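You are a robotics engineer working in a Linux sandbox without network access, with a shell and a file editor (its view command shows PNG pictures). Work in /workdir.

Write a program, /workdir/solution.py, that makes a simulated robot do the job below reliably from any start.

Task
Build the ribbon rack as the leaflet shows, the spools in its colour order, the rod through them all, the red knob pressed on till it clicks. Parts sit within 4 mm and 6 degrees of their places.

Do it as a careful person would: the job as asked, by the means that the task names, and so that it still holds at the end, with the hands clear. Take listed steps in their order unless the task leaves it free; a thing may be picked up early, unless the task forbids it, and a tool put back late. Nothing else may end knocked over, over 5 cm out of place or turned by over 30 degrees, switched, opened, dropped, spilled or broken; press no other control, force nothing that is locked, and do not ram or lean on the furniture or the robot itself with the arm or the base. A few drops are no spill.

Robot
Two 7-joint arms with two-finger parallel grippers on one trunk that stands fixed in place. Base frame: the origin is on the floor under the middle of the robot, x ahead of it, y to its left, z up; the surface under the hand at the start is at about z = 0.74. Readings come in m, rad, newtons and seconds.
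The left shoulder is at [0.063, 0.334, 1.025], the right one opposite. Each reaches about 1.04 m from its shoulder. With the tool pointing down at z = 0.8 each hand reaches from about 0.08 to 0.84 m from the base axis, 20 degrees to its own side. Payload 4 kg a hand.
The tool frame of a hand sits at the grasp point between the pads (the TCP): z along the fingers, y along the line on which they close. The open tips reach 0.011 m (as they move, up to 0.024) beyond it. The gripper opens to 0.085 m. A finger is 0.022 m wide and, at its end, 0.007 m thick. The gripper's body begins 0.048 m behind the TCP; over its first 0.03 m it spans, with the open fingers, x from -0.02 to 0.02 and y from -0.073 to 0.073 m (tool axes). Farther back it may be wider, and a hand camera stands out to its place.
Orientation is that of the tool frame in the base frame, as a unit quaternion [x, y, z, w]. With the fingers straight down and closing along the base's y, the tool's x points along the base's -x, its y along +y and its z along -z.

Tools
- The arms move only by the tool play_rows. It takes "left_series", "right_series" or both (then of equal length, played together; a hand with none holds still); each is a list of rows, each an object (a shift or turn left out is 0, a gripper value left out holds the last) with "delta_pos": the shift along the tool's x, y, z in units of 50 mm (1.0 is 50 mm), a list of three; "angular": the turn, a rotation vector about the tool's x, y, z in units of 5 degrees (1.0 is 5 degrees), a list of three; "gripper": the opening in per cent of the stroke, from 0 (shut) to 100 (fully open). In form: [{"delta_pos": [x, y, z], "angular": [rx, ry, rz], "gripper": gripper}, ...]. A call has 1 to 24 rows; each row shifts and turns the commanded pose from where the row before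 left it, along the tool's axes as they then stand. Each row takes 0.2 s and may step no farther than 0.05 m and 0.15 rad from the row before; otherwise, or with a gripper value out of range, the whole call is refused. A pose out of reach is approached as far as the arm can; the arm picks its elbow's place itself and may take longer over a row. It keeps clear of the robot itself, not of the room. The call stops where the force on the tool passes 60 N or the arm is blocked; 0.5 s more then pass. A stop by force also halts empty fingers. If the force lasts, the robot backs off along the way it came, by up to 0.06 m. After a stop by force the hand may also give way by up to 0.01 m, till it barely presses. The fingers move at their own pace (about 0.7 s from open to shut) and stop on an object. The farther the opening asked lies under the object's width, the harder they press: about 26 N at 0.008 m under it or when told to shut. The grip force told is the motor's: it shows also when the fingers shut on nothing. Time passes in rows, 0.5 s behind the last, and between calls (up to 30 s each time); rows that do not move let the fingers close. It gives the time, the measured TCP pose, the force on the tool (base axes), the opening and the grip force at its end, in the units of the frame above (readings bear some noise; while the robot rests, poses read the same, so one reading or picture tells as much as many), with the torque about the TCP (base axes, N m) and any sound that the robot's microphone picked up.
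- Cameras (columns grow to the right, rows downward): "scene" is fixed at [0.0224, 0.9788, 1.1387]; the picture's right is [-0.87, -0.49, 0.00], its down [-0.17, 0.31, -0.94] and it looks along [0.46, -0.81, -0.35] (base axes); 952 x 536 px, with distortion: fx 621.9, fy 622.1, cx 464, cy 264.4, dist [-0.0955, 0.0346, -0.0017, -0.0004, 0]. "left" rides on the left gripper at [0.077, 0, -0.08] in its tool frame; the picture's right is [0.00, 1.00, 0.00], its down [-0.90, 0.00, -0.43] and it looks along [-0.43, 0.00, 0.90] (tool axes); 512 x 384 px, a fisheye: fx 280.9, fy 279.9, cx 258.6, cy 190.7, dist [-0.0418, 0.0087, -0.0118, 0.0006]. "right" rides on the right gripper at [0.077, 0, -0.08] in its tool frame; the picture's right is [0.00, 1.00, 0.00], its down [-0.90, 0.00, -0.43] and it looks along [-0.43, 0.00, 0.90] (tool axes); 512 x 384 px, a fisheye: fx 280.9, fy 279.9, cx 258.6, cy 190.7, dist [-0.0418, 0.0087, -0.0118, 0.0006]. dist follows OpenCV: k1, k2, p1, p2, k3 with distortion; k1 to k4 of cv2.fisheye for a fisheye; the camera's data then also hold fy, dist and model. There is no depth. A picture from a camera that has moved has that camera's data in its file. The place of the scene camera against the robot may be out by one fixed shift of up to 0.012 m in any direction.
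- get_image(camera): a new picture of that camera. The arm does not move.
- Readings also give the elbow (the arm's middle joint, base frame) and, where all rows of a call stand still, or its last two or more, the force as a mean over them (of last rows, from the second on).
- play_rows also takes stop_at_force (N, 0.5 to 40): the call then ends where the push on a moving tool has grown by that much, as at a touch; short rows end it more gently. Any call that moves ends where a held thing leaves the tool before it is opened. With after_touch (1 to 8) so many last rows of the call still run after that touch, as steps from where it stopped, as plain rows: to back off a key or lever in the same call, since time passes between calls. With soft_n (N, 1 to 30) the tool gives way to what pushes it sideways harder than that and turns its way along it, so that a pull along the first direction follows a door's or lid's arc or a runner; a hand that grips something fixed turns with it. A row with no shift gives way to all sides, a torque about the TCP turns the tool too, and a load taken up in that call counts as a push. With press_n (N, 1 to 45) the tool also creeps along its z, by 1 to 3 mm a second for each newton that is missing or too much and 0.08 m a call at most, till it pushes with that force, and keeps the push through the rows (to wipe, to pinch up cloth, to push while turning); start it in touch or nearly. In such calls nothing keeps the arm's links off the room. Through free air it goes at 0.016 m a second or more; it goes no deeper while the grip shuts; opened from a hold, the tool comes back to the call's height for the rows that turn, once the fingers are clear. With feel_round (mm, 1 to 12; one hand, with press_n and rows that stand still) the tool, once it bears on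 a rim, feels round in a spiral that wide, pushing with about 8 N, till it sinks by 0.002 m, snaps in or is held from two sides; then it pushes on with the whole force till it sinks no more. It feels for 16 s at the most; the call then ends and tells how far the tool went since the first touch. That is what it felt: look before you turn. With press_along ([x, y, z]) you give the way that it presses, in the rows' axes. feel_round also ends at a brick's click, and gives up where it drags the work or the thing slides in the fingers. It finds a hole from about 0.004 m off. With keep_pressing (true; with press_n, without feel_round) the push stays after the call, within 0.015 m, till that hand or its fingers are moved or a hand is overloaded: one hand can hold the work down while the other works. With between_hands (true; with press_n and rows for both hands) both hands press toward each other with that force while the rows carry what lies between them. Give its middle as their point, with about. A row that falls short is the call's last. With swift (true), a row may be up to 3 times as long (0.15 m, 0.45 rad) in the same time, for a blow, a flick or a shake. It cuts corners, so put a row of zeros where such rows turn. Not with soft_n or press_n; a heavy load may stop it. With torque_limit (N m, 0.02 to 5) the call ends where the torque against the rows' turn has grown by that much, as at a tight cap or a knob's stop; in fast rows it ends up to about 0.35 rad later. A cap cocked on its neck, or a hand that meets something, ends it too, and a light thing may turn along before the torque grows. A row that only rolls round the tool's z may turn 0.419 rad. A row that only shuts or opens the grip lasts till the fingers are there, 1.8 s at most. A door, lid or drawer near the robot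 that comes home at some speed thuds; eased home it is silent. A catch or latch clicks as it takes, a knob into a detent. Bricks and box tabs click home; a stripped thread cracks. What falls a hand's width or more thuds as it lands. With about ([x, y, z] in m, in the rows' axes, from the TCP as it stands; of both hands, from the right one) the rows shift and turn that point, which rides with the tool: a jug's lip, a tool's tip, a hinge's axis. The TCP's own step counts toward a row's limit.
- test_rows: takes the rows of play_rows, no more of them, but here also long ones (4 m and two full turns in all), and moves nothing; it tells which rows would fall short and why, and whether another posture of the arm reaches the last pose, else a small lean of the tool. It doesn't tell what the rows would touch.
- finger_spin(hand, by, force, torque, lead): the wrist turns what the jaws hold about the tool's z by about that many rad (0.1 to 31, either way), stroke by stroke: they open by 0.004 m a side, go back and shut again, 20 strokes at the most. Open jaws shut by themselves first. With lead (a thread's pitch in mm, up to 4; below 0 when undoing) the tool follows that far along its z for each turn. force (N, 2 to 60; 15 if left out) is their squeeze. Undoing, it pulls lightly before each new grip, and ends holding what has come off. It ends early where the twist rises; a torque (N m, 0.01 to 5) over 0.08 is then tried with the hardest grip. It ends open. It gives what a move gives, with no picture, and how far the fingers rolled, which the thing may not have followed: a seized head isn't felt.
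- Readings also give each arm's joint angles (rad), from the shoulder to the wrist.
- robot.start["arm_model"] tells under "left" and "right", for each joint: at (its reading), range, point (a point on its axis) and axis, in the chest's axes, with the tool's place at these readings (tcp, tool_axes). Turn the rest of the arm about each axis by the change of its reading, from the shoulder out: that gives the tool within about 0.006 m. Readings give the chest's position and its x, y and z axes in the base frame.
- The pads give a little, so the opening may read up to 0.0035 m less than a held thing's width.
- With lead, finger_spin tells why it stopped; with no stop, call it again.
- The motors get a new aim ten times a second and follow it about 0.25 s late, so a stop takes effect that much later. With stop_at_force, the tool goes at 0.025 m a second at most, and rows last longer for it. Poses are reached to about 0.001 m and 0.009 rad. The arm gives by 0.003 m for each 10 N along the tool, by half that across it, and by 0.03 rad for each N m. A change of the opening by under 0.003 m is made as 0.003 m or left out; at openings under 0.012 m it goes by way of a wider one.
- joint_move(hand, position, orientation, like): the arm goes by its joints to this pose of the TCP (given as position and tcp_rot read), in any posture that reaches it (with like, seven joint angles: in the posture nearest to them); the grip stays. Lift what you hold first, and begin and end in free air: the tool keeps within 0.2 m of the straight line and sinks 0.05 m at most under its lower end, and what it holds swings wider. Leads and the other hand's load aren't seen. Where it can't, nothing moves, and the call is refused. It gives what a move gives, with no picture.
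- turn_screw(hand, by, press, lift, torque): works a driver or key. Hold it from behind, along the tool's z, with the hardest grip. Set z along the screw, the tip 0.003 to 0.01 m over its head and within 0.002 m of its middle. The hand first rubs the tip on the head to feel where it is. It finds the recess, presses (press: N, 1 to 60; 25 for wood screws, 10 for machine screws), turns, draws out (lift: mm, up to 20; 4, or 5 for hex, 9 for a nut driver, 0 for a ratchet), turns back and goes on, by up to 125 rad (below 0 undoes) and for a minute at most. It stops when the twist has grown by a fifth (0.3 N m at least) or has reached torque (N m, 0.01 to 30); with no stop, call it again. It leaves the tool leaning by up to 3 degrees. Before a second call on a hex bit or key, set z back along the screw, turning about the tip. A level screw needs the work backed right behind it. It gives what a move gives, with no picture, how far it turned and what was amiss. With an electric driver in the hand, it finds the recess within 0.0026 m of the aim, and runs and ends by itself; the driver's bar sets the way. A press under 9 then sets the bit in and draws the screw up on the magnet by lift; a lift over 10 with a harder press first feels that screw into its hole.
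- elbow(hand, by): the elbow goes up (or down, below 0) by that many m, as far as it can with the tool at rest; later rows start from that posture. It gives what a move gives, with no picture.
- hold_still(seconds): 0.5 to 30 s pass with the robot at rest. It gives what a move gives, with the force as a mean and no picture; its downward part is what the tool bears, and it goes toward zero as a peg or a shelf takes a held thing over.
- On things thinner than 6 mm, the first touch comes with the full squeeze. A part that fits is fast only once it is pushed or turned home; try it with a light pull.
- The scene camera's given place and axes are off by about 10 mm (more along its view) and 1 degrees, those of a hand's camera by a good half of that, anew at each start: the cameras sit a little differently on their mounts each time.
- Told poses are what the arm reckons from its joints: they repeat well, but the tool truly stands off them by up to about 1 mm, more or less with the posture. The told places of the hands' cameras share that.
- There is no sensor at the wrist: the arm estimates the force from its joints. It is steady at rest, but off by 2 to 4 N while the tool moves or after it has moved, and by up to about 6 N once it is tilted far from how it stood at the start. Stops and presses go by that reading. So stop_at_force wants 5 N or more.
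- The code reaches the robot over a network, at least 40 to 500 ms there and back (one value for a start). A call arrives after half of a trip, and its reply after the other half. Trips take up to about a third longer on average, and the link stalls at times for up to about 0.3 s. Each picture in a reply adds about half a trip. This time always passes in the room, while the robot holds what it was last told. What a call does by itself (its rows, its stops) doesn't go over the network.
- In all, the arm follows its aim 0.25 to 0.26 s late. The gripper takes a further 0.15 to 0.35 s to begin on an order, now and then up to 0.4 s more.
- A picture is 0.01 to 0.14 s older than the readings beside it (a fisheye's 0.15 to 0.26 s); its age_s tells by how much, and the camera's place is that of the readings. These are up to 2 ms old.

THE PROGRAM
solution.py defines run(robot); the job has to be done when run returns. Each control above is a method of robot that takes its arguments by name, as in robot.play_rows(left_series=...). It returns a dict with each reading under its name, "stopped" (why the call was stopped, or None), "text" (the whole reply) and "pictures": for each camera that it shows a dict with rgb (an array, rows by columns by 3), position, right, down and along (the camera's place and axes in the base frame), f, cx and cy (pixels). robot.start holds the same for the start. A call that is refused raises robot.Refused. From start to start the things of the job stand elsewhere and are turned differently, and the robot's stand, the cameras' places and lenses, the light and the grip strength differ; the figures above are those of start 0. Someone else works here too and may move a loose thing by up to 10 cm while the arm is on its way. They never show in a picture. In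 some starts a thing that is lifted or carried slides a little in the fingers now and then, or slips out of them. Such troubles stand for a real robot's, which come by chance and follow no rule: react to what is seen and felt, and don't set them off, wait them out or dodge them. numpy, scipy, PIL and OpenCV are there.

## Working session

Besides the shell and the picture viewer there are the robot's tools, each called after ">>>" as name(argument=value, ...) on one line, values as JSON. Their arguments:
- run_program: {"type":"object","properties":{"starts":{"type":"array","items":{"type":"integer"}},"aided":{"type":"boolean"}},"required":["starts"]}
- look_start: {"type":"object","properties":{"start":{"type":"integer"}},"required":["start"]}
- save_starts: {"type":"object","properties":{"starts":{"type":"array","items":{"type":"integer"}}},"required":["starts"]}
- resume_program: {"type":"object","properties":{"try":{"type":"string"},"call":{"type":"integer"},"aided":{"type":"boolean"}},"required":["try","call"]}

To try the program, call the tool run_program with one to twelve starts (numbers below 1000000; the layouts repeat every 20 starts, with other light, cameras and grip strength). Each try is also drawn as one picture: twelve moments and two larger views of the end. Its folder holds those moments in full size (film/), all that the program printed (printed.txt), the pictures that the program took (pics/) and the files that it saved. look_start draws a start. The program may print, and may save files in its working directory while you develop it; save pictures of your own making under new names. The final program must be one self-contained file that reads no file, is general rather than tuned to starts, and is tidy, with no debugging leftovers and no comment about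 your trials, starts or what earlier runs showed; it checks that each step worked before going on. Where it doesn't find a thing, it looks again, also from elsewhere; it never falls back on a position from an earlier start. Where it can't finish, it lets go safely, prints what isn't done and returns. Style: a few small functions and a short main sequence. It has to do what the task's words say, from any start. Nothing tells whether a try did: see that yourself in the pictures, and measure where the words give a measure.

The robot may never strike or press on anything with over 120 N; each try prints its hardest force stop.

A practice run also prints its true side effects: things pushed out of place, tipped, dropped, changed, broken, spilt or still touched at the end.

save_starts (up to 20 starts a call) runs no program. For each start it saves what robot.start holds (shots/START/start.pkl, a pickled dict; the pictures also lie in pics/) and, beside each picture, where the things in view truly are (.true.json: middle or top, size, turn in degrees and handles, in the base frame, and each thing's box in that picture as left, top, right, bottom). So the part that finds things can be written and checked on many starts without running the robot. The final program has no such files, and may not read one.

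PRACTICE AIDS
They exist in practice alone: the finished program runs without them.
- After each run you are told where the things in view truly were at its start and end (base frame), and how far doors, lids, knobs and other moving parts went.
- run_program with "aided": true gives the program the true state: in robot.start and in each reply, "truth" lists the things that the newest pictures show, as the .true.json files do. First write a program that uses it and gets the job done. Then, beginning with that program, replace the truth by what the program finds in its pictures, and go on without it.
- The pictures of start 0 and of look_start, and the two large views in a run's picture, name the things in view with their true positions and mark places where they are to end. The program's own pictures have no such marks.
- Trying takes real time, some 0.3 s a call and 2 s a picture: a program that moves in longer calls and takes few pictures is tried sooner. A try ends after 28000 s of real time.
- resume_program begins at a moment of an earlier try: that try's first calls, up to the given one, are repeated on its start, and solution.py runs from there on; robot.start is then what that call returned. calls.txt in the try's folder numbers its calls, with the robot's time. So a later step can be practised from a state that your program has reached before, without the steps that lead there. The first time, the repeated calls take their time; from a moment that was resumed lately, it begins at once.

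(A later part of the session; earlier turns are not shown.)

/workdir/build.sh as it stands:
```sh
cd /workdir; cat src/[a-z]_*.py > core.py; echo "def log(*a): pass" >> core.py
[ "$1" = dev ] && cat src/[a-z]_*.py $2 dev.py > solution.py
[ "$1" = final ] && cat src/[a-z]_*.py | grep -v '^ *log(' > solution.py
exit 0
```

```bash
cd /workdir && cat src/d_hand.py src/e_task.py
```

```text
# ---------------------------------------------------------------- moving

class Trouble(Exception):
    """A step did not turn out as it should."""


class Hand:
    """One arm with its gripper and camera."""

    def __init__(self, robot, side, readings):
        self.robot, self.side, self.readings = robot, side, readings
        self.sign = 1 if side == "left" else -1
        self.shoulder = np.array([62.0, 334.0 * self.sign, 1025.0])
        self.correction, self.casts = np.eye(4), []
        self.vantages = itertools.cycle([(0, 290), (0, 100), (-100, 190), (60, 190)])
        self.aim = self.pose
        self.load, self.heard_click = None, False

    @property
    def pose(self):
        pose = shift(*1000 * np.asarray(self.readings[self.side + "_position"]))
        pose[:3, :3] = Rotation.from_quat(self.readings[self.side + "_tcp_rot"]).as_matrix()
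        return pose

    @property
    def position(self):
        return self.pose[:3, 3]

    @property
    def width(self):
        return 1000 * self.readings[self.side + "_grip_width"]

    @property
    def force(self):
        return np.asarray(self.readings[self.side + "_contact_force"])

    def span(self, tool):
        """How far from the shoulder the wrist would be with the tool at this pose."""
        return np.linalg.norm(carry(tool, (0, 0, -310)) - self.shoulder)

    def bearing(self, tool):
        return np.degrees(np.arctan2(*(tool[:3, 3] - self.shoulder)[1::-1]))

    def twist(self, tool):
        """About how far the wrist would be turned from the middle of its range."""
        return wrap(stance(tool)[1] - self.bearing(tool) - 180)

    def reaches(self, tool):
        return 250 < self.span(tool) < 720 and abs(self.twist(tool)) < 158

    def eased(self, tool):
        """The pose, leant as far as it takes for the arm to reach it with ease."""
        across = unit(np.cross(tool[:3, 3] - self.shoulder, UP))
        for _ in range(20):
            excess = self.span(tool) - np.clip(self.span(tool), 290, 700)
            tool = nudged(tool, np.r_[0, 0, 0, 2 * across * np.sign(excess)])
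        return tool

    def look(self):
        """Takes a picture. Pictures lag behind the readings, so the arm is given time to come to rest."""
        time.sleep(0.4)
        picture = self.robot.get_image(camera=self.side)["pictures"][self.side]
        self.casts.append(colour_cast(picture))
        return View(picture, np.median(self.casts, axis=0), self.correction, self.pose, self.width)

    def look_from(self, tool):
        self.travel(self.eased(tool))
        return self.look()

    def call(self, control, **arguments):
        try:
            self.readings.update(control(**arguments))
        except self.robot.Refused as refusal:
            self.aim = self.pose
            raise Trouble(str(refusal)) from refusal

    def play(self, poses, opening=None, **options):
        """Goes through the poses, one to a row. Returns whether a touch that was asked for stopped it."""
        for first in range(0, len(poses), 24):
            rows = []
            for pose in poses[first:first + 24]:
                step, self.aim = offset(self.aim, pose).round(5), pose
                rows.append({"delta_pos": (step[:3] / 50).tolist(), "angular": (step[3:] / 5).tolist()})
            if opening is not None:
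                rows[0]["gripper"] = float(np.clip(opening / 0.85, 0, 100))
            self.call(self.robot.play_rows, **{self.side + "_series": rows}, **options)
            self.heard_click = bool(re.search("heard:.*(snap|click)", self.readings["text"]))
            stop = self.readings["stopped"] or ""
            if stop or "press_n" in options:
                self.aim = self.pose if "measured one" in stop else shift(*self.position - self.aim[:3, 3]) @ self.aim
            if self.load and (self.width < self.load.grasp.width - 3.5 or "left the tool" in stop):
                self.load.lose(self.pose @ self.load.grip)
                self.grip(self.load.grasp.width + 4)
                raise Trouble("it slipped out of the fingers")
            if stop and not options:
                raise Trouble(stop)
            if stop:
                return True
        return False

    def grip(self, opening):
        self.load = None
        self.play([self.aim], opening)

    def slide(self, by, pace=30.0, **options):
        """Shifts the tool without turning it, which keeps its orientation exactly."""
        count = max(1, int(np.ceil(np.linalg.norm(by) / pace)))
        return self.play([shift(*np.asarray(by) * (i + 1) / count) @ self.aim for i in range(count)], **options)

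    def feel(self, by, force=7.0):
        """Shifts the tool slowly till it touches something."""
        return self.slide(by, 2.5 if np.linalg.norm(by) < 40 else 5.0, stop_at_force=force)

    def settle(self, position, within=0.3):
        for slack in np.linspace(1, 2, 6):
            miss = position - self.position
            if np.linalg.norm(miss) < slack * within:
                return
            self.slide(miss * (1 if np.linalg.norm(miss) > 1 else 0.7), 15)
            if np.linalg.norm(position - self.position) > 4:
                raise Trouble(f"the {self.side} hand is held up")

    def move(self, target, opening=None):
        """Goes straight to a pose. The wrist turns the way that keeps it clear of its stops."""
        for _ in range(3):
            astray = np.linalg.norm(offset(self.aim, self.pose)[3:]) > 1.5
            self.aim = self.pose if astray else shift(*self.position - self.aim[:3, 3]) @ self.aim
            start, end = (np.r_[t[:3, 3], stance(t)[0], self.bearing(t) + 180 + self.twist(t)] for t in (self.aim, target))
            way, tilt, spin = map(np.linalg.norm, np.split(end - start, [3, 6]))
            steps = np.linspace(start, end, int(max(way / (25 if self.load else 40), (tilt + spin) / 8)) + 2)[1:]
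            self.play([shift(*s[:3]) @ turn(*s[3:6]) @ pointing_down((0, 0, 0), s[6]) for s in steps], opening)
            miss = offset(target, self.pose)
            if np.linalg.norm(miss[:3]) < 3 and np.linalg.norm(miss[3:]) < 2:
                return
        raise Trouble(f"the {self.side} hand did not get where it should")

    def cruising(self, tool):
        """The pose, raised till the hand and its load clear everything on the table."""
        under = carry(tool @ self.load.grip, self.load.shape.corners) if self.load else carry(tool, [(0, 0, 24)])
        return shift(z=max(0, CLEAR - min(under[:, 2].min(), carry(tool, whole_hand(85).corners)[:, 2].min()))) @ tool

    def rise(self):
        height = self.cruising(self.pose)[2, 3] - self.position[2]
        if height > 3:
            self.slide(height * UP, 20)

    def travel(self, target):
        """Goes over everything on the table to this pose, or to a point above it. Empty fingers open."""
        if np.linalg.norm(offset(self.cruising(target), self.pose)) > 3 or not self.load and self.width < 80:
            self.rise()
            self.move(self.cruising(target), None if self.load else 85)

    def align(self, target, within):
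        """Goes to a pose, and comes at it anew till it is turned right to within these angles about x, y and z."""
        self.move(target)
        for slack in np.linspace(1, 2, 12):
            miss = offset(target, self.pose)
            if np.all(abs(target[:3, :3] @ miss[3:]) < slack * np.asarray(within)):
                return
            self.aim = target @ nudge(0.3 * miss)
            self.play([target @ turn(z=1.5), target])

    def close_on(self, target, width):
        """Feels its way in along the fingers and closes them. Returns how far short of the target it stayed."""
        along, opening = target[:3, 2], self.width
        self.settle(target[:3, 3] - 42 * along, 0.5)
        if self.feel(target[:3, 3] - self.position):
            self.slide((fingertip(opening) - fingertip(width) - 1.5) * along)
        short = (target[:3, 3] - self.position) @ along
        if short < 10:
            self.grip(0)
        log('gripped', self.side, self.width, offset(target, self.pose))
        if not -2 < self.width - width < 2.5:
            self.grip(opening)
            self.slide(-60 * along, 15)
            raise Trouble("the fingers did not close on it")
        return short

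    def let_go(self):
        self.grip(self.width + 8)
        self.slide(-60 * self.aim[:3, 2], 15)

    def unwind(self, tool):
        """Goes to a pose in free air, in the posture that is farthest from the joints' stops."""
        self.call(self.robot.joint_move, hand=self.side, position=(tool[:3, 3] / 1000).tolist(),
                  orientation=Rotation.from_matrix(tool[:3, :3]).as_quat().tolist(), like=[0, 0.35, 0, 1.45, 0, 1.4, 0])
        self.aim = self.pose


# ---------------------------------------------------------------- knowing where things are

FLAT = (5, 5, 0.03, 0.03, 0.03, 4)


class Part:
    def __init__(self, name, shape, hand, place):
        self.name, self.shape, self.hand, self.place = name, shape, hand, place
        self.kind = KINDS[name.split()[-1]]
        self.pose = self.last = self.grasp = self.grip = None
        self.holder, self.misses, self.done = [], [], False

    def lose(self, last):
        self.pose, self.last, self.done = None, last, False


class Bench:
    """The two hands, the base and the parts."""

    def __init__(self, robot):
        readings = dict(robot.start)
        self.hands = self.right, self.left = right, left = Hand(robot, "right", readings), Hand(robot, "left", readings)
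        self.base = self.first_base = shift(490, 80, DECK)
        self.ends = [Part(f"{side} end", END, left, shift(0, y, 26)) for side, y in (("right", -96), ("left", 96))]
        spools = [Part(f"{colour} spool", SPOOLS[colour], right, shift(0, 72.5 - 29 * i, 29.5)) for i, colour in enumerate(ORDER)]
        self.bars = [Part(f"{side} bar", BAR, left, shift(x, 0, 19)) for side, x in (("far", 49), ("near", -49))]
        self.rod, self.knob = Part("rod", ROD, left, shift(0, 4, 29.5)), Part("knob", KNOB, right, shift(0, -115, 29.5))
        self.parts = self.ends + spools + self.bars + [self.rod, self.knob]
        self.kit = self.parts + [Part("spare spool", SPARE, right, None)]

    def to_do(self):
        return [part for part in self.parts if not part.done]

    def other(self, hand):
        return self.right if hand is self.left else self.left

    def nearer(self, spot):
        return self.left if spot[1] > self.base[1, 3] else self.right

    def bearer(self, part):
        return next((hand for hand in self.hands if hand.load is part), None)

    def where(self, part):
        if self.bearer(part):
            return self.bearer(part).pose @ part.grip
        return self.base @ part.place if part.done else part.pose

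    def astray(self, part):
        """How far the part is from its place, in the rack's axes."""
        return offset(self.base @ part.place, self.where(part))

    def things(self, *but):
        things = [(p.shape, self.where(p)) for p in self.kit if p not in but and p.pose is not None]
        things += [(gripper(round(hand.width)), hand.pose) for hand in self.hands if hand.load]
        return things + ([] if BASE in but else [(BASE, self.base)])

    def unthread(self, hand):
        """Draws a rod or knob that the hand holds on the rack's axis clear along it."""
        if hand.load in (self.rod, self.knob):
            x, y, z = self.astray(hand.load)[:3]
            way = (240 if hand.load is self.rod else 30) - hand.sign * y
            if np.hypot(x, z) < 10 and way > 0:
                hand.slide(way * hand.sign * self.base[:3, 1], 8)

    def park(self, hand, *work):
        """Takes a hand out of the way of the rack, of the other hand and of the place where that is to work."""
        self.unthread(hand)
        y = max(hand.sign * spot[1] for spot in (self.base[:3, 3], self.other(hand).position, *work))
        hand.travel(hand.eased(pointing_down((490, hand.sign * (round(y, -1) + 300), TABLE + 250), 180)))


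def scout(bench, hand):
    """A picture from high up, each time from another place."""
    x, y = next(hand.vantages)
    return hand.look_from(bench.first_base @ pointing_down((x, y * hand.sign, 300), 180))


def spot_base(bench, view):
    """Where the base roughly is, by one picture."""
    pose, _ = search([view], bench.first_base[:3, 3], BASE, [UPRIGHT], bench.things(BASE, *(p for p in bench.parts if p.done)))
    if pose is None:
        raise Trouble("the base is nowhere to be seen")
    sight = pose[:3, 3] - view.camera[:3, 3]
    return level(shift(*sight * (DECK - pose[2, 3]) / sight[2]) @ pose, 180)


def calibrate(bench, hand):
    """Finds the base, and from several pictures of it how the hand's camera really sits."""
    views = [scout(bench, hand)]
    bench.base = base = spot_base(bench, views[0])
    bench.park(bench.other(hand))
    for yaw, x, y, z in ((180, 0, -70 * hand.sign, 170), (110, -20, -30, 150), (180, -60, 50 * hand.sign, 75), (270, 40, 0, 130), (270, -60, 40, 150)):
        hand.move(hand.eased(pointing_down(base[:3, 3] + (x, y, z), yaw)))
        views.append(hand.look())

    def model(x):
        return [(v, shift(*x[12 + 3 * i:15 + 3 * i]) @ v.told @ nudge(x), BASE, nudged(base, x[6:]), v.gripper)
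                for i, v in enumerate(views)]

    x, matched, expected = fit(model, [6, 6, 6, 0.7, 0.7, 0.7, 9, 9, 0.05, 0.05, 0.05, 3] + [0.3] * 3 * len(views),
                               (25, 20, 12, 6, 3, 2, 2))
    log('calib', hand.side, x[:6], matched, expected - matched, nudged(base, x[6:]))
    bench.park(hand)
    if np.any(matched < 0.7 * expected):
        raise Trouble("the pictures of the base do not agree")
    hand.correction, bench.base = nudge(x), level(nudged(base, x[6:]))


def sight_base(bench, view):
    """Finds the base anew. Returns how far it has moved."""
    before = bench.base
    pose, share, _ = refine([view], BASE, before, bench.things(BASE), FLAT, (12, 6, 3, 2, 2))
    log('base', share, _, offset(before, pose)[[0, 1, 5]], pose)
    if share < 0.8:
        bench.base = spot_base(bench, view)
        for reaches in ((25, 20, 12, 6), (12, 6, 3, 2, 2)):
            bench.base, again, _ = refine([view], BASE, bench.base, bench.things(BASE), FLAT, reaches)
        log('TROUBLE? base again', again, _, bench.base)
        pose, share = (bench.base, again) if again > share + 0.05 else (pose, share)
    bench.base = level(pose)
    if share < 0.6:
        raise Trouble("the base cannot be made out")
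    return np.linalg.norm((pose - before)[:3, 3])


def still_there(bench, part, views):
    """False if the pictures show that the part is not where it should be."""
    there, around = bench.where(part), bench.things(part) + part.holder
    _, share, in_sight = refine(views, part.shape, there, around, (1, 1, 0.3, 1, 1, 1), (3, 2))
    beside, better, _ = refine(views, part.shape, there, around, (5,) * 6, (12, 8, 4, 2))
    way = np.linalg.norm(carry(beside, part.shape.middles) - carry(there, part.shape.middles), axis=1).max()
    log('   check', part.name, len(views), share, in_sight, better, way, offset(there, beside))
    return in_sight < 40 or share > 0.25 and (better < share + 0.08 or way < 6)


def identify(bench, part, views, spot):
    pose, share = search(views, spot, part.shape, part.kind.rests, bench.things(), [part.last])
    log('identify', part.name, share, pose, None if pose is None else pose[:3, 1])
    if share < 0.5:
        return
    if part.kind.round:
        pose = pose @ turn(y=np.degrees(np.arctan2(pose[2, 0], pose[2, 2])))
    sunk = BOARD - part.kind.holder[:, 2].min() - pose[2, 3]
    if abs(pose[2, 1]) < 0.15 and abs(sunk) < 15:
        holder, stored = Shape("grey", [part.kind.holder]), shift(z=sunk) @ level(pose)
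        for _ in range(2):
            stored, as_stored, _ = refine(views, part.shape, stored, bench.things() + [(holder, stored)], FLAT, (5, 2))
        log('   stored?', as_stored, stored)
        if as_stored > share - 0.15:
            pose, part.holder = level(stored), [(holder, stored)]
    part.pose = pose
    if part in bench.parts[:-1]:
        misses = np.array([offset(bench.base @ part.place, pose @ twin) for twin in part.kind.twins])
        part.done = np.all(np.linalg.norm(misses.reshape(-1, 2, 3), axis=2) < (3.5, 5), axis=1).any()


def near(pose, spot):
    return np.linalg.norm(pose[:2, 3] - spot[:2]) < 180


def survey(bench, spot, sought):
    """Looks at a spot on the table from three sides, and takes note of what is and is not there."""
    hand = bench.nearer(spot)
    bench.park(bench.other(hand), spot - (0, 60 * hand.sign, 0))
    views = [hand.look_from(pointing_down((spot[0] + x, spot[1] + hand.sign * y, TABLE + z), 180) @ turn(x=-hand.sign * lean))
             for x, y, z, lean in ((-35, -120, 190, 0), (60, 20, 190, 0), (-35, 170, 160, 15))]
    loose = [part for part in bench.kit if not part.done and not bench.bearer(part)]
    for part in loose:
        if part.pose is not None and near(part.pose, spot) and not still_there(bench, part, views):
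            log('TROUBLE? moved', part.name, 'TRUTH')
            part.lose(part.pose)
    for part in loose:
        if part.pose is None and (part is sought or near(part.last, spot)):
            identify(bench, part, views, spot)


def find(bench, part):
    """Looks for the part where it was last, then farther and farther off."""
    last = part.last[:3, 3]
    spots = [bench.base[:3, 3] + (x, y, 0) for x in (-110, 50) for y in (-420, -210, 0, 210, 420)]
    for spot in sorted([last] + spots, key=lambda spot: np.linalg.norm(spot - last)):
        survey(bench, spot, part)
        if part.pose is not None and not near(part.pose, spot):
            part.lose(part.pose)
            survey(bench, part.last[:3, 3], part)
        if part.pose is not None:
            return
    raise Trouble("it is nowhere to be seen")


def find_bore(bench, knob):
    """Looks closely at one face of the knob to tell which way its bore points."""
    hand = bench.nearer(knob.pose[:3, 3])
    bench.park(bench.other(hand), knob.pose[:3, 3])
    lookouts = [pointing_down(knob.pose[:3, 3], heading(knob.pose) + yaw, 20) @ shift(z=-110) for yaw in (90, 270)]
    view = hand.look_from(min(lookouts, key=lambda tool: abs(hand.twist(tool))))
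    pose = refine([view], KNOB, knob.pose, bench.things(knob), FLAT, (6, 3, 2))[0]
    face = 12 * np.sign(between(pose, view.camera)[1, 3])
    middle, rim = (sample(view.hsv, view.pixels(carry(pose, lathe((face, r))))[None])[..., 2].mean() for r in (2.5, 9))
    log('bore', face, middle / rim, pose, pose[:3, 1])
    if (middle < 0.75 * rim) != (face > 0):
        knob.pose = knob.pose @ ABOUT_FACE


def overlook(bench, hand):
    return hand.look_from(bench.base @ pointing_down((-50, 95 * hand.sign, 150), 180))


def inspect(bench, hand):
    """Checks where the rack stands, and that what has been fitted sits in its place."""
    bench.park(bench.other(hand))
    for _ in range(3):
        views = [overlook(bench, hand)]
        try:
            if sight_base(bench, views[0]) < 5:
                break
        except Trouble:
            sight_base(bench, scout(bench, hand))
    loose = [part for part in (bench.bars if bench.rod.done else bench.parts) if part.done]
    for x in (-70, 70):
        loose = [part for part in loose if not still_there(bench, part, views)]
        if not loose:
            return
        log('TROUBLE? doubt', [part.name for part in loose])
        views.append(hand.look_from(bench.base @ pointing_down((x, 0, 150), 270)))
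    for part in loose:
        if not still_there(bench, part, views):
            log('TROUBLE? unseated', part.name, 'TRUTH')
            part.lose(bench.where(part))
```

```bash
cd /workdir && cat src/f_fetch.py
```

```text
# ---------------------------------------------------------------- getting hold of a part

def offering(hand):
    """The pose in which a hand holds a part out for the other one."""
    return shift(430, 30, TABLE + 180) @ turn(x=-60 * hand.sign) @ pointing_down((0, 0, 0), 180)


def ready(hand, part, grasp):
    return hand is part.hand and any(grasp is hold for hold in part.kind.holds)


def can_offer(hand, part, grasp):
    return hand is not part.hand and (offering(hand) @ np.linalg.inv(grasp.pose))[2, 2] > 0.7


def strain(hand, tool, width, slack, obstacles):
    """How awkward it is for the hand to close its fingers by this slack at this pose."""
    if slant(tool) > 50 or not hand.reaches(tool) or not hand.reaches(hand.cruising(tool @ shift(z=-75))):
        return np.inf
    shape, pose = whole_hand(width + slack), tool @ shift(z=fingertip(width) - fingertip(width + slack) - 3)
    room = [clearance(shape, pose, *thing) for thing in obstacles] + [carry(pose, shape.corners)[:, 2].min() - TABLE]
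    return slant(tool) + abs(hand.twist(tool)) / 20 + 6 * np.clip(3 - np.array(room), 0, 25).sum()


def choose_grasp(bench, part):
    """The easiest way to take the part: ready to fit, else to be handed over, else to be laid down elsewhere."""
    obstacles = bench.things(part) + [(LEAFLET, bench.first_base)] + [holder for other in bench.kit for holder in other.holder]
    helper, options = bench.bearer(part), []
    if helper:
        obstacles.append((whole_hand(round(helper.width)), helper.pose))
    for hand, grasp in itertools.product(bench.hands, part.kind.holds + part.kind.lifts):
        if ready(hand, part, grasp):
            detour = min(70, strain(hand, bench.base @ part.place @ grasp.pose, grasp.width, 0, []))
        else:
            detour = np.inf if helper else 80 if can_offer(hand, part, grasp) else 130
        for twin, slack in itertools.product(part.kind.twins, (16, 7)) if detour < np.inf else ():
            tool = part.pose @ twin @ grasp.pose
            cost = detour - slack + abs(grasp.pose[1, 3]) / 10 + strain(hand, tool, grasp.width, slack, obstacles)
            cost += 25 * sum(np.linalg.norm(offset(tool, miss)) < 15 for miss in part.misses)
            options.append((cost, hand, part.pose @ twin, grasp, slack))
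    cost, hand, part.pose, grasp, slack = min(options, key=lambda option: option[0])
    log('grasp', part.name, cost, hand.side, ready(hand, part, grasp), slack, *stance(part.pose @ grasp.pose), grasp.pose[:3, 3])
    if cost == np.inf:
        part.lose(part.pose)
        raise Trouble("it is out of reach")
    return hand, grasp, slack


def sight(bench, hand, part):
    """Corrects the part's pose by one more picture, unless that shows too little of it."""
    pose, share, in_sight = refine([hand.look()], part.shape, part.pose, bench.things(part) + part.holder, FLAT, (12, 8, 5, 3, 2))
    log('pick', part.name, share, in_sight, offset(part.pose, pose)[[0, 1, 2, 5]], pose)
    if in_sight < 50 or share < 0.5 and bench.bearer(part):
        return
    if share < 0.5:
        part.lose(part.pose)
        raise Trouble("it is not where it was")
    part.pose = pose


def take(bench, part):
    """Takes the part from where it lies, or from the other hand."""
    helper = bench.bearer(part)
    hand, grasp, slack = choose_grasp(bench, part)
    if not helper:
        bench.park(bench.other(hand), part.pose[:3, 3])
    hand.travel(part.pose @ grasp.pose @ shift(z=-75))
    sight(bench, hand, part)
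    tool = part.pose @ grasp.pose
    hand.move(tool @ shift(z=-45), grasp.width + slack)
    try:
        sight(bench, hand, part)
        short = hand.close_on(part.pose @ grasp.pose, grasp.width)
    except Trouble:
        part.misses += [tool, tool @ ABOUT_FACE]
        part.lose(part.last if part.pose is None else part.pose)
        hand.slide(-30 * hand.aim[:3, 2])
        raise
    if helper:
        helper.let_go()
        bench.park(helper)
    hand.load, part.grasp, part.grip = part, grasp, shift(z=short) @ np.linalg.inv(grasp.pose)
    if short > 5:
        part.lose(part.pose)


def offer(bench, hand):
    """Turns the held part upright for the other hand."""
    part, pose = hand.load, offering(hand)
    bench.park(part.hand, pose[:3, 3])
    hand.travel(pointing_down(pose[:3, 3], 180))
    hand.move(pose)
    part.pose = bench.where(part)


def lay_down(bench, hand):
    """Sets the held part on the table in front of the rack, where both hands reach it."""
    part = hand.load
    for each in (bench.other(hand), hand):
        bench.park(each)
    poses = [shift(*bench.base[:2, 3] - (140, 0), TABLE - carry(rest, part.shape.corners)[:, 2].min()) @ rest @ twin
             for rest in part.kind.rests for twin in part.kind.twins]
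    tool = min((pose @ np.linalg.inv(part.grip) for pose in poses), key=lambda t: slant(t) + abs(hand.twist(t)) / 10)
    hand.travel(tool)
    hand.feel(tool[:3, 3] - hand.position)
    part.lose(bench.where(part))
    hand.let_go()


def fetch(bench, part):
    """Gets the part into the hand that is to fit it, held the right way."""
    for _ in range(6):
        hand = bench.bearer(part)
        if not hand:
            if part.pose is None:
                find(bench, part)
            if part is bench.knob:
                find_bore(bench, part)
            take(bench, part)
        elif part.pose is not None and ready(hand, part, part.grasp):
            return
        elif part.pose is not None and can_offer(hand, part, part.grasp):
            offer(bench, hand)
            take(bench, part)
        else:
            lay_down(bench, hand)
    raise Trouble("it cannot be taken the right way")
```

```bash
cd /workdir && cat src/g_steps.py; grep -h VERDICT runs/027*/log.txt; grep -h TROUBLE runs/027*/log.txt
```

```text
# ---------------------------------------------------------------- the steps

def tool_for(bench, part, away):
    return bench.base @ shift(*away) @ part.place @ np.linalg.inv(part.grip)


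def convey(bench, part, away):
    """Carries the held part to so far from its place."""
    bench.park(bench.other(part.hand))
    bench.unthread(part.hand)
    part.hand.travel(tool_for(bench, part, away))
    part.hand.move(tool_for(bench, part, away))


def measure(bench, part, *lookouts):
    """Finds how the part sits in the fingers. Returns where the rack stands in the same pictures."""
    hand, helper = part.hand, bench.other(part.hand)
    views = [helper.look_from(bench.base @ lookout) for lookout in lookouts] + [hand.look()]
    ends = [end for end in bench.ends if end.done]
    around, tool, count, fits = bench.things(part, BASE, *ends), hand.pose, len(views), []
    spread = [3, 0.6, 3, 0.3, 4, 1, *FLAT] + [0.7, 0.7, 0.5] * len(lookouts) + [0, 0, 0]

    def model(grip, x):
        base = nudged(bench.base, x[6:])
        pieces = [(part.shape, tool @ nudge(x) @ grip), (BASE, base)] + [(END, base @ end.place) for end in ends]
        return [(view, shift(*x[12 + 3 * k:15 + 3 * k]) @ view.camera, *piece, pieces[:i] + pieces[i + 1:] + around + view.gripper)
                for i, piece in enumerate(pieces) for k, view in enumerate(views)]

    for slid, swung in itertools.product((0, 10, 20, 28), (0, -10, 10)):
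        grip = shift(z=slid) @ turn(y=swung) @ part.grip
        x, matched, expected = fit(functools.partial(model, grip), spread, (12, 8, 5, 3, 2, 2))
        share = matched[:count].sum() / max(expected[:count].sum(), 20) - 0.1 * bool(fits)
        fits.append((share, nudge(x) @ grip, x[6:12], matched[count:].sum() > 0.5 * expected[count:].sum() - 20))
        log('measure' if len(fits) == 1 else '   hang', part.name, x[:6], x[[6, 7, 11]], matched, expected, offset(part.grasp.pose @ fits[-1][1], np.eye(4)))
        if share > 0.65:
            break
    share, grip, moved, base_seen = max(fits, key=lambda found: found[0])
    if share < 0.45:
        part.lose(bench.where(part))
        raise Trouble("it has shifted in the fingers")
    part.grip = grip
    if not base_seen or np.linalg.norm(moved[:3]) > 5:
        raise Trouble("the base is not where it was")
    return level(nudged(bench.base, moved))


def bring(bench, part, away, point=(0, 0, 0)):
    """Shifts the held part till this point of it lies so far from its place."""
    hand = part.hand
    hand.settle(hand.position + carry(bench.base @ shift(*away) @ part.place, point) - carry(bench.where(part), point))


def lower(bench, part, clear, seated):
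    """Lowers the part into its place by feel, lining it up once more at the height where it just clears the rack."""
    hand = part.hand
    if hand.feel((clear - bench.astray(part)[2]) * UP):
        raise Trouble("it touched too early")
    bring(bench, part, (0, 0, clear))
    hand.feel(-(clear + 3) * UP)
    log('down', part.name, bench.astray(part))
    for aside in (1.7, -3.4):
        if bench.astray(part)[2] <= seated:
            break
        if part in bench.ends:
            hand.play([hand.aim] * 2, press_n=8, feel_round=3)
        else:
            hand.slide(3 * UP + aside * bench.base[:3, 1])
            hand.feel(-(bench.astray(part)[2] + 3) * UP)
        log('felt round', part.name, bench.astray(part))
    if bench.astray(part)[2] > seated:
        raise Trouble("it did not go in")
    part.done = True
    hand.let_go()


def seat_end(bench, end):
    convey(bench, end, (0, 150 - end.place[1, 3], 45))
    bench.base = measure(bench, end, pointing_down((-20, -50, 150), 180))
    bench.park(bench.right, (bench.base @ end.place)[:3, 3])
    end.hand.move(tool_for(bench, end, (0, 0, 55)))
    end.hand.align(tool_for(bench, end, (-22, 0, 40)), (0.4, 0.4, 0.3))
    if sight_base(bench, end.hand.look()) > 3:
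        raise Trouble("the base is not where it was")
    bring(bench, end, (0, 0, 40))
    lower(bench, end, clear=16, seated=7.5)


def seat_spool(bench, spool):
    convey(bench, spool, (0, 0, 70))
    measure(bench, spool)
    spool.hand.align(tool_for(bench, spool, (0, 0, 70)), (1, 1, 1))
    lower(bench, spool, clear=25, seated=6)


def seat_bar(bench, bar):
    convey(bench, bar, (0, 0, 65))
    bench.base = measure(bench, bar, pointing_down((70, -170, 150), 180), pointing_down((-20, -170, 150), 180))
    bar.hand.align(tool_for(bench, bar, (0, 0, 45)), (0.3, 1, 0.15))
    lower(bench, bar, clear=26, seated=3.5)


def thread_rod(bench, rod):
    """Pushes the rod through in stages, while the other hand watches that the rack is not dragged along."""
    hand = rod.hand
    convey(bench, rod, (0, 250, 20))
    bench.base = measure(bench, rod, pointing_down((75, 70, 110), 160), pointing_down((-50, 70, 120), 160))
    view = overlook(bench, bench.right)
    hand.align(tool_for(bench, rod, (0, 240, 0)), (0.2, 2, 0.2))
    bring(bench, rod, (0, 224, 0), (0, -121, 0))
    start, axes = hand.position, bench.base[:3, :3]
    sight_base(bench, view)
    for y in (204, 180, 150, 120, 90, 60, 35, 14, 0):
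        hand.feel(start + axes @ (0, y - 224, 1.5 - y / 150) - hand.position)
        log('rod', bool(hand.readings['stopped']), bench.astray(rod))
        if sight_base(bench, bench.right.look()) > 5 or bench.astray(rod)[1] > y + 4:
            raise Trouble("it does not go through")
    rod.done = True
    hand.let_go()


def squeeze(bench, anchor, step):
    """Moves the knob one step along the rod, whose head is held where it is. Returns the force between the hands."""
    along = bench.base[:3, 1]
    bench.right.slide(step * along)
    bench.left.slide((anchor - bench.left.position) @ along * along)
    return (bench.left.force - bench.right.force) @ along / 2


def snap_on(bench, knob):
    """Presses the knob on till it clicks, and tries it with a light pull."""
    bench.base = measure(bench, knob)
    knob.hand.align(tool_for(bench, knob, (0, -30, 0)), (1, 1, 1))
    bring(bench, knob, (0, -22, 0), (0, 12, 0))
    anchor, clicked, force = bench.left.position, False, 0
    knob.hand.feel(21 * bench.base[:3, 1])
    for _ in range(25):
        if clicked or force > 32 or bench.astray(knob)[1] > 8:
            break
        force = squeeze(bench, anchor, 2)
        clicked = any(hand.heard_click for hand in bench.hands)
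    log('pressed', clicked, force, bench.astray(knob), bench.where(knob))
    for _ in range(25):
        force = squeeze(bench, anchor, -3)
        log('   pull', force, bench.astray(knob)[1], (bench.left.position - anchor)[1])
        if bench.astray(knob)[1] < -12:
            break
        if clicked and force < -5:
            return squeeze(bench, anchor, 3)
    knob.lose(bench.where(knob))
    raise Trouble("it did not click on")


def press_knob(bench, knob):
    convey(bench, knob, (0, -32, 0))
    head = tool_for(bench, bench.rod, (0, 0, 0))
    bench.left.travel(head @ shift(z=-75))
    bench.left.move(head @ shift(z=-45), 42)
    bench.left.close_on(head, bench.rod.grasp.width)
    try:
        snap_on(bench, knob)
    finally:
        bench.left.let_go()
    knob.done = True
    knob.hand.let_go()


STEPS = {"end": seat_end, "spool": seat_spool, "bar": seat_bar, "rod": thread_rod, "knob": press_knob}


def fit_part(bench, part):
    inspect(bench, bench.other(part.hand) if part.hand.load else part.hand)
    if part.pose is None and not bench.bearer(part):
        find(bench, part)
    if part in bench.to_do()[:1] or bench.bearer(part):
        fetch(bench, part)
        STEPS[part.name.split()[-1]](bench, part)
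        inspect(bench, part.hand)


def persist(step, *arguments, tries=6):
    for left in reversed(range(tries)):
        try:
            return step(*arguments)
        except Trouble as trouble:
            log('TROUBLE', step.__name__, getattr(arguments[-1], 'name', ''), trouble, 'TRUTH')
            if not left:
                raise


def prepare(bench):
    for hand in bench.hands:
        persist(hand.unwind, bench.first_base @ pointing_down((0, 290 * hand.sign, 300), 180))
    for hand in bench.hands:
        persist(calibrate, bench, hand)
    bench.first_base = shift(*bench.base[:3, 3])
    for part in bench.kit:
        part.last = shift(-35, 300 * part.hand.sign) @ bench.base


def clear_hands(bench):
    for hand in bench.hands:
        if hand.load:
            lay_down(bench, hand)
        bench.park(hand)


def run(robot):
    bench = Bench(robot)
    try:
        prepare(bench)
        for _ in range(2 * len(bench.parts)):
            if bench.to_do():
                persist(fit_part, bench, bench.to_do()[0])
    except Trouble as trouble:
        print("Stopped:", trouble)
    with contextlib.suppress(Trouble):
        persist(clear_hands, bench)
    if bench.to_do():
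        print("Not fitted:", ", ".join(part.name for part in bench.to_do()))
    log('VERDICT', *[hand.look() and '' for hand in bench.hands])
#61 p26 VERDICT [] 137.10 [] rac:271.0 gui:287.6 rac:191.6 gui:278.5 pin:376.3 ora:317.0 yel:400.6 gre:230.9 blu:380.1 pur:269.1 spo:275.7 red:159.7 |rack base [344, 212, 754] y-96.0 t0
#43 p17 VERDICT [] 88.50 [] rac:285.4 gui:315.1 rac:187.1 gui:316.2 pin:347.6 ora:289.0 yel:370.5 gre:201.4 blu:351.8 pur:230.6 spo:345.7 red:147.6 |
#42 p17 VERDICT [] 92.50 [] rac:302.5 gui:319.0 rac:217.0 gui:305.5 pin:372.6 ora:241.7 yel:325.1 gre:248.0 blu:362.4 pur:182.0 spo:309.5 red:244.5 |
#15 p5 TROUBLE calibrate  the pictures of the base do not agree |rack base [344, 212, 754] y-96.0 t0
```

```bash
cd /workdir && sh build.sh dev && python -c "import solution" && cat dev.py | head -90 && cat st.sh && cat drops.py
```

```text
# ---- DEV ONLY
import pickle as _pk, traceback as _tb
_S = {'truth': [], 'n': 0, 'shots': [], 'last': {}, 'f': None, 'first': [], 'heard': []}
def _fmt(a):
    if isinstance(a, np.ndarray) and a.shape == (4, 4):
        s = '<%.1f %.1f %.1f h%.2f>' % (*a[:3, 3], heading(a))
        T = [t for t in _S['truth'] if 'board' not in t['name']]
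        if T:
            t = min(T, key=lambda t: np.linalg.norm(np.array(t['centre']) * 1000 - a[:3, 3]))
            s += '{%s %s y%s t%s}' % (t['name'][:9], [round(c * 1000) for c in t['centre']], t['yaw'], t['tilt'])
        return s
    if isinstance(a, np.ndarray): return '[' + ' '.join('%g' % v for v in np.round(a.astype(float), 2).ravel()) + ']'
    if isinstance(a, (float, np.floating)): return '%.2f' % a
    return str(a)
def _short(t): return '%s %s y%s t%s' % (t['name'].replace('ribbon ', '')[:11], [round(c * 1000) for c in t['centre']], t['yaw'], t['tilt'])
def _changes():
    """things that are neither where first seen nor on the rack"""
    out = []
    for t in _S['truth']:
        if not any(f['name'] == t['name'] and np.linalg.norm(np.subtract(f['centre'], t['centre'])) < 0.006 for f in _S['first']):
            if 'base' in t['name'] or not _err(t) < 3.5: out.append(_short(t))
    return '; '.join(out)
def _err(t):
    b = _S.get('base')
    if b is None: return 999
    B = shift(*np.array(b['centre'][:2]) * 1000, 754) @ turn(z=wrap(b['yaw'] + 90, 180))
    p = carry(np.linalg.inv(B), np.array(t['centre']) * 1000); n = t['name']
    G = {'rack end': [(0, 96, 26), (0, -96, 26)], 'guide bar': [(49, 0, 19), (-49, 0, 19)], 'spool rod': [(0, 4.5, 29.5)], 'red end knob': [(0, -114.5, 29.5)]}
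    G.update({c + ' ribbon spool': [(0, 72.5 - 29 * i, 29.5)] for i, c in enumerate(ORDER)})
    return min([np.linalg.norm(p - g) for g in G.get(n, [])] + [999])
def log(*a):
    a = ['|' + _changes() if isinstance(x, str) and x == 'TRUTH' else x for x in a]
    if isinstance(a[0], str) and a[0] == 'VERDICT':
        a += [_S['last']['clock'], _S['heard']] + ['%s:%.1f' % (t['name'][:3], _err(t)) for t in _S['truth'] if _err(t) < 999] + ['|' + _changes()]
    _S['f'].write('#%d p%d ' % (_S['n'], len(_S['shots']) - 1) + ' '.join(_fmt(x) for x in a) + '\n'); _S['f'].flush()
def _note(r):
    if r.get('truth'):
        _S['truth'] = r['truth']; known = {f['name'] for f in _S['first']}
        _S['first'] += [t for t in r['truth'] if t['name'] not in known]
        _S['base'] = next((t for t in r['truth'] if 'base' in t['name']), _S.get('base'))
class _Proxy:
    def __init__(s, r):
        s.r = r; s.start = r.start; s.Refused = r.Refused; _S['last'].update(r.start); s.c = open('trace.txt', 'w'); _note(r.start)
    def __getattr__(s, name):
        def call(**k):
            r = getattr(s.r, name)(**k); _S['n'] += 1
            _note(r)
            _S['heard'] += [l[7:] + str(_S['n']) for l in r['text'].split('\n') if l.startswith('heard')]
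            if name == 'get_image':
                _S['shots'].append((k['camera'], r, dict(_S['last'], pictures=None, arm_model=None)))
                s.c.write('%d picture p%d %s\n' % (_S['n'], len(_S['shots']) - 1, k['camera']))
            else:
                _S['last'].update(r); h = k.get('hand') or ('left' if 'left_series' in k else 'right')
                extra = [l for l in r['text'].split('\n') if not l.startswith(('clock', 'left_', 'right_', 'chest', 'left joints', 'right joints'))]
                s.c.write('%d t%s %s %s %s F%s w%s %s %s\n' % (_S['n'], r['clock'], h[0], _fmt(np.array(r[h + '_position']) * 1000), r[h + '_tcp_rot'], r[h + '_contact_force'], r[h + '_grip_width'], {a: b for a, b in k.items() if 'series' not in a} or '', extra or ''))
            s.c.flush(); return r
        return call
_run = run
def run(robot):
    _S['f'] = open('log.txt', 'w')
    try: _run(_Proxy(robot))
    except Exception: log(_tb.format_exc()); print('CRASH')
    finally: _pk.dump(_S['shots'], open('shots.pkl', 'wb'))
for d in runs/$1*; do echo "== $d"; grep -a -e TROUBLE -e 'GAVE UP' -e VERDICT -e Error -e 'felt round' -e ' |' $2 $d/log.txt | grep -a -v doubt | cut -c1-${W:-260}; done


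_convey, _D = convey, {}
def convey(bench, part, away):
    hand = part.hand
    if not _D:
        rng = np.random.default_rng(int(np.asarray(hand.robot.start['pictures']['left']['rgb'], np.int64).sum()))
        P = {'end': .4, 'spool': .15, 'bar': .5, 'rod': .6, 'knob': .7}
        _D.update({p.name: rng.uniform(-0.15, 1) if rng.random() < P[p.name.split()[-1]] else None for p in bench.parts})
    u, _D[part.name] = _D[part.name], None
    if u is not None:
        if u < 0:
            hand.slide((hand.cruising(hand.pose)[2, 3] - hand.position[2]) * (1 + u / 0.2) * UP)
        else:
            hand.rise()
            way = hand.cruising(tool_for(bench, part, away))[:3, 3] - hand.position
            n = max(2, int(np.linalg.norm(way) / 25) + 1); k = int(u * n)
            rows = [{'delta_pos': (way / n @ hand.aim[:3, :3] / 50).tolist()} for _ in range(min(n, k + 3))]
            rows[k]['gripper'] = (part.grasp.width + 8) / 0.85
            hand.readings.update(hand.robot.play_rows(**{hand.side + '_series': rows}))
            hand.aim = hand.pose
        part.lose(hand.pose @ part.grip)
        hand.grip(part.grasp.width + 8)
        hand.look()
        raise Trouble('FORCED DROP %.2f' % u)
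    _convey(bench, part, away)
```

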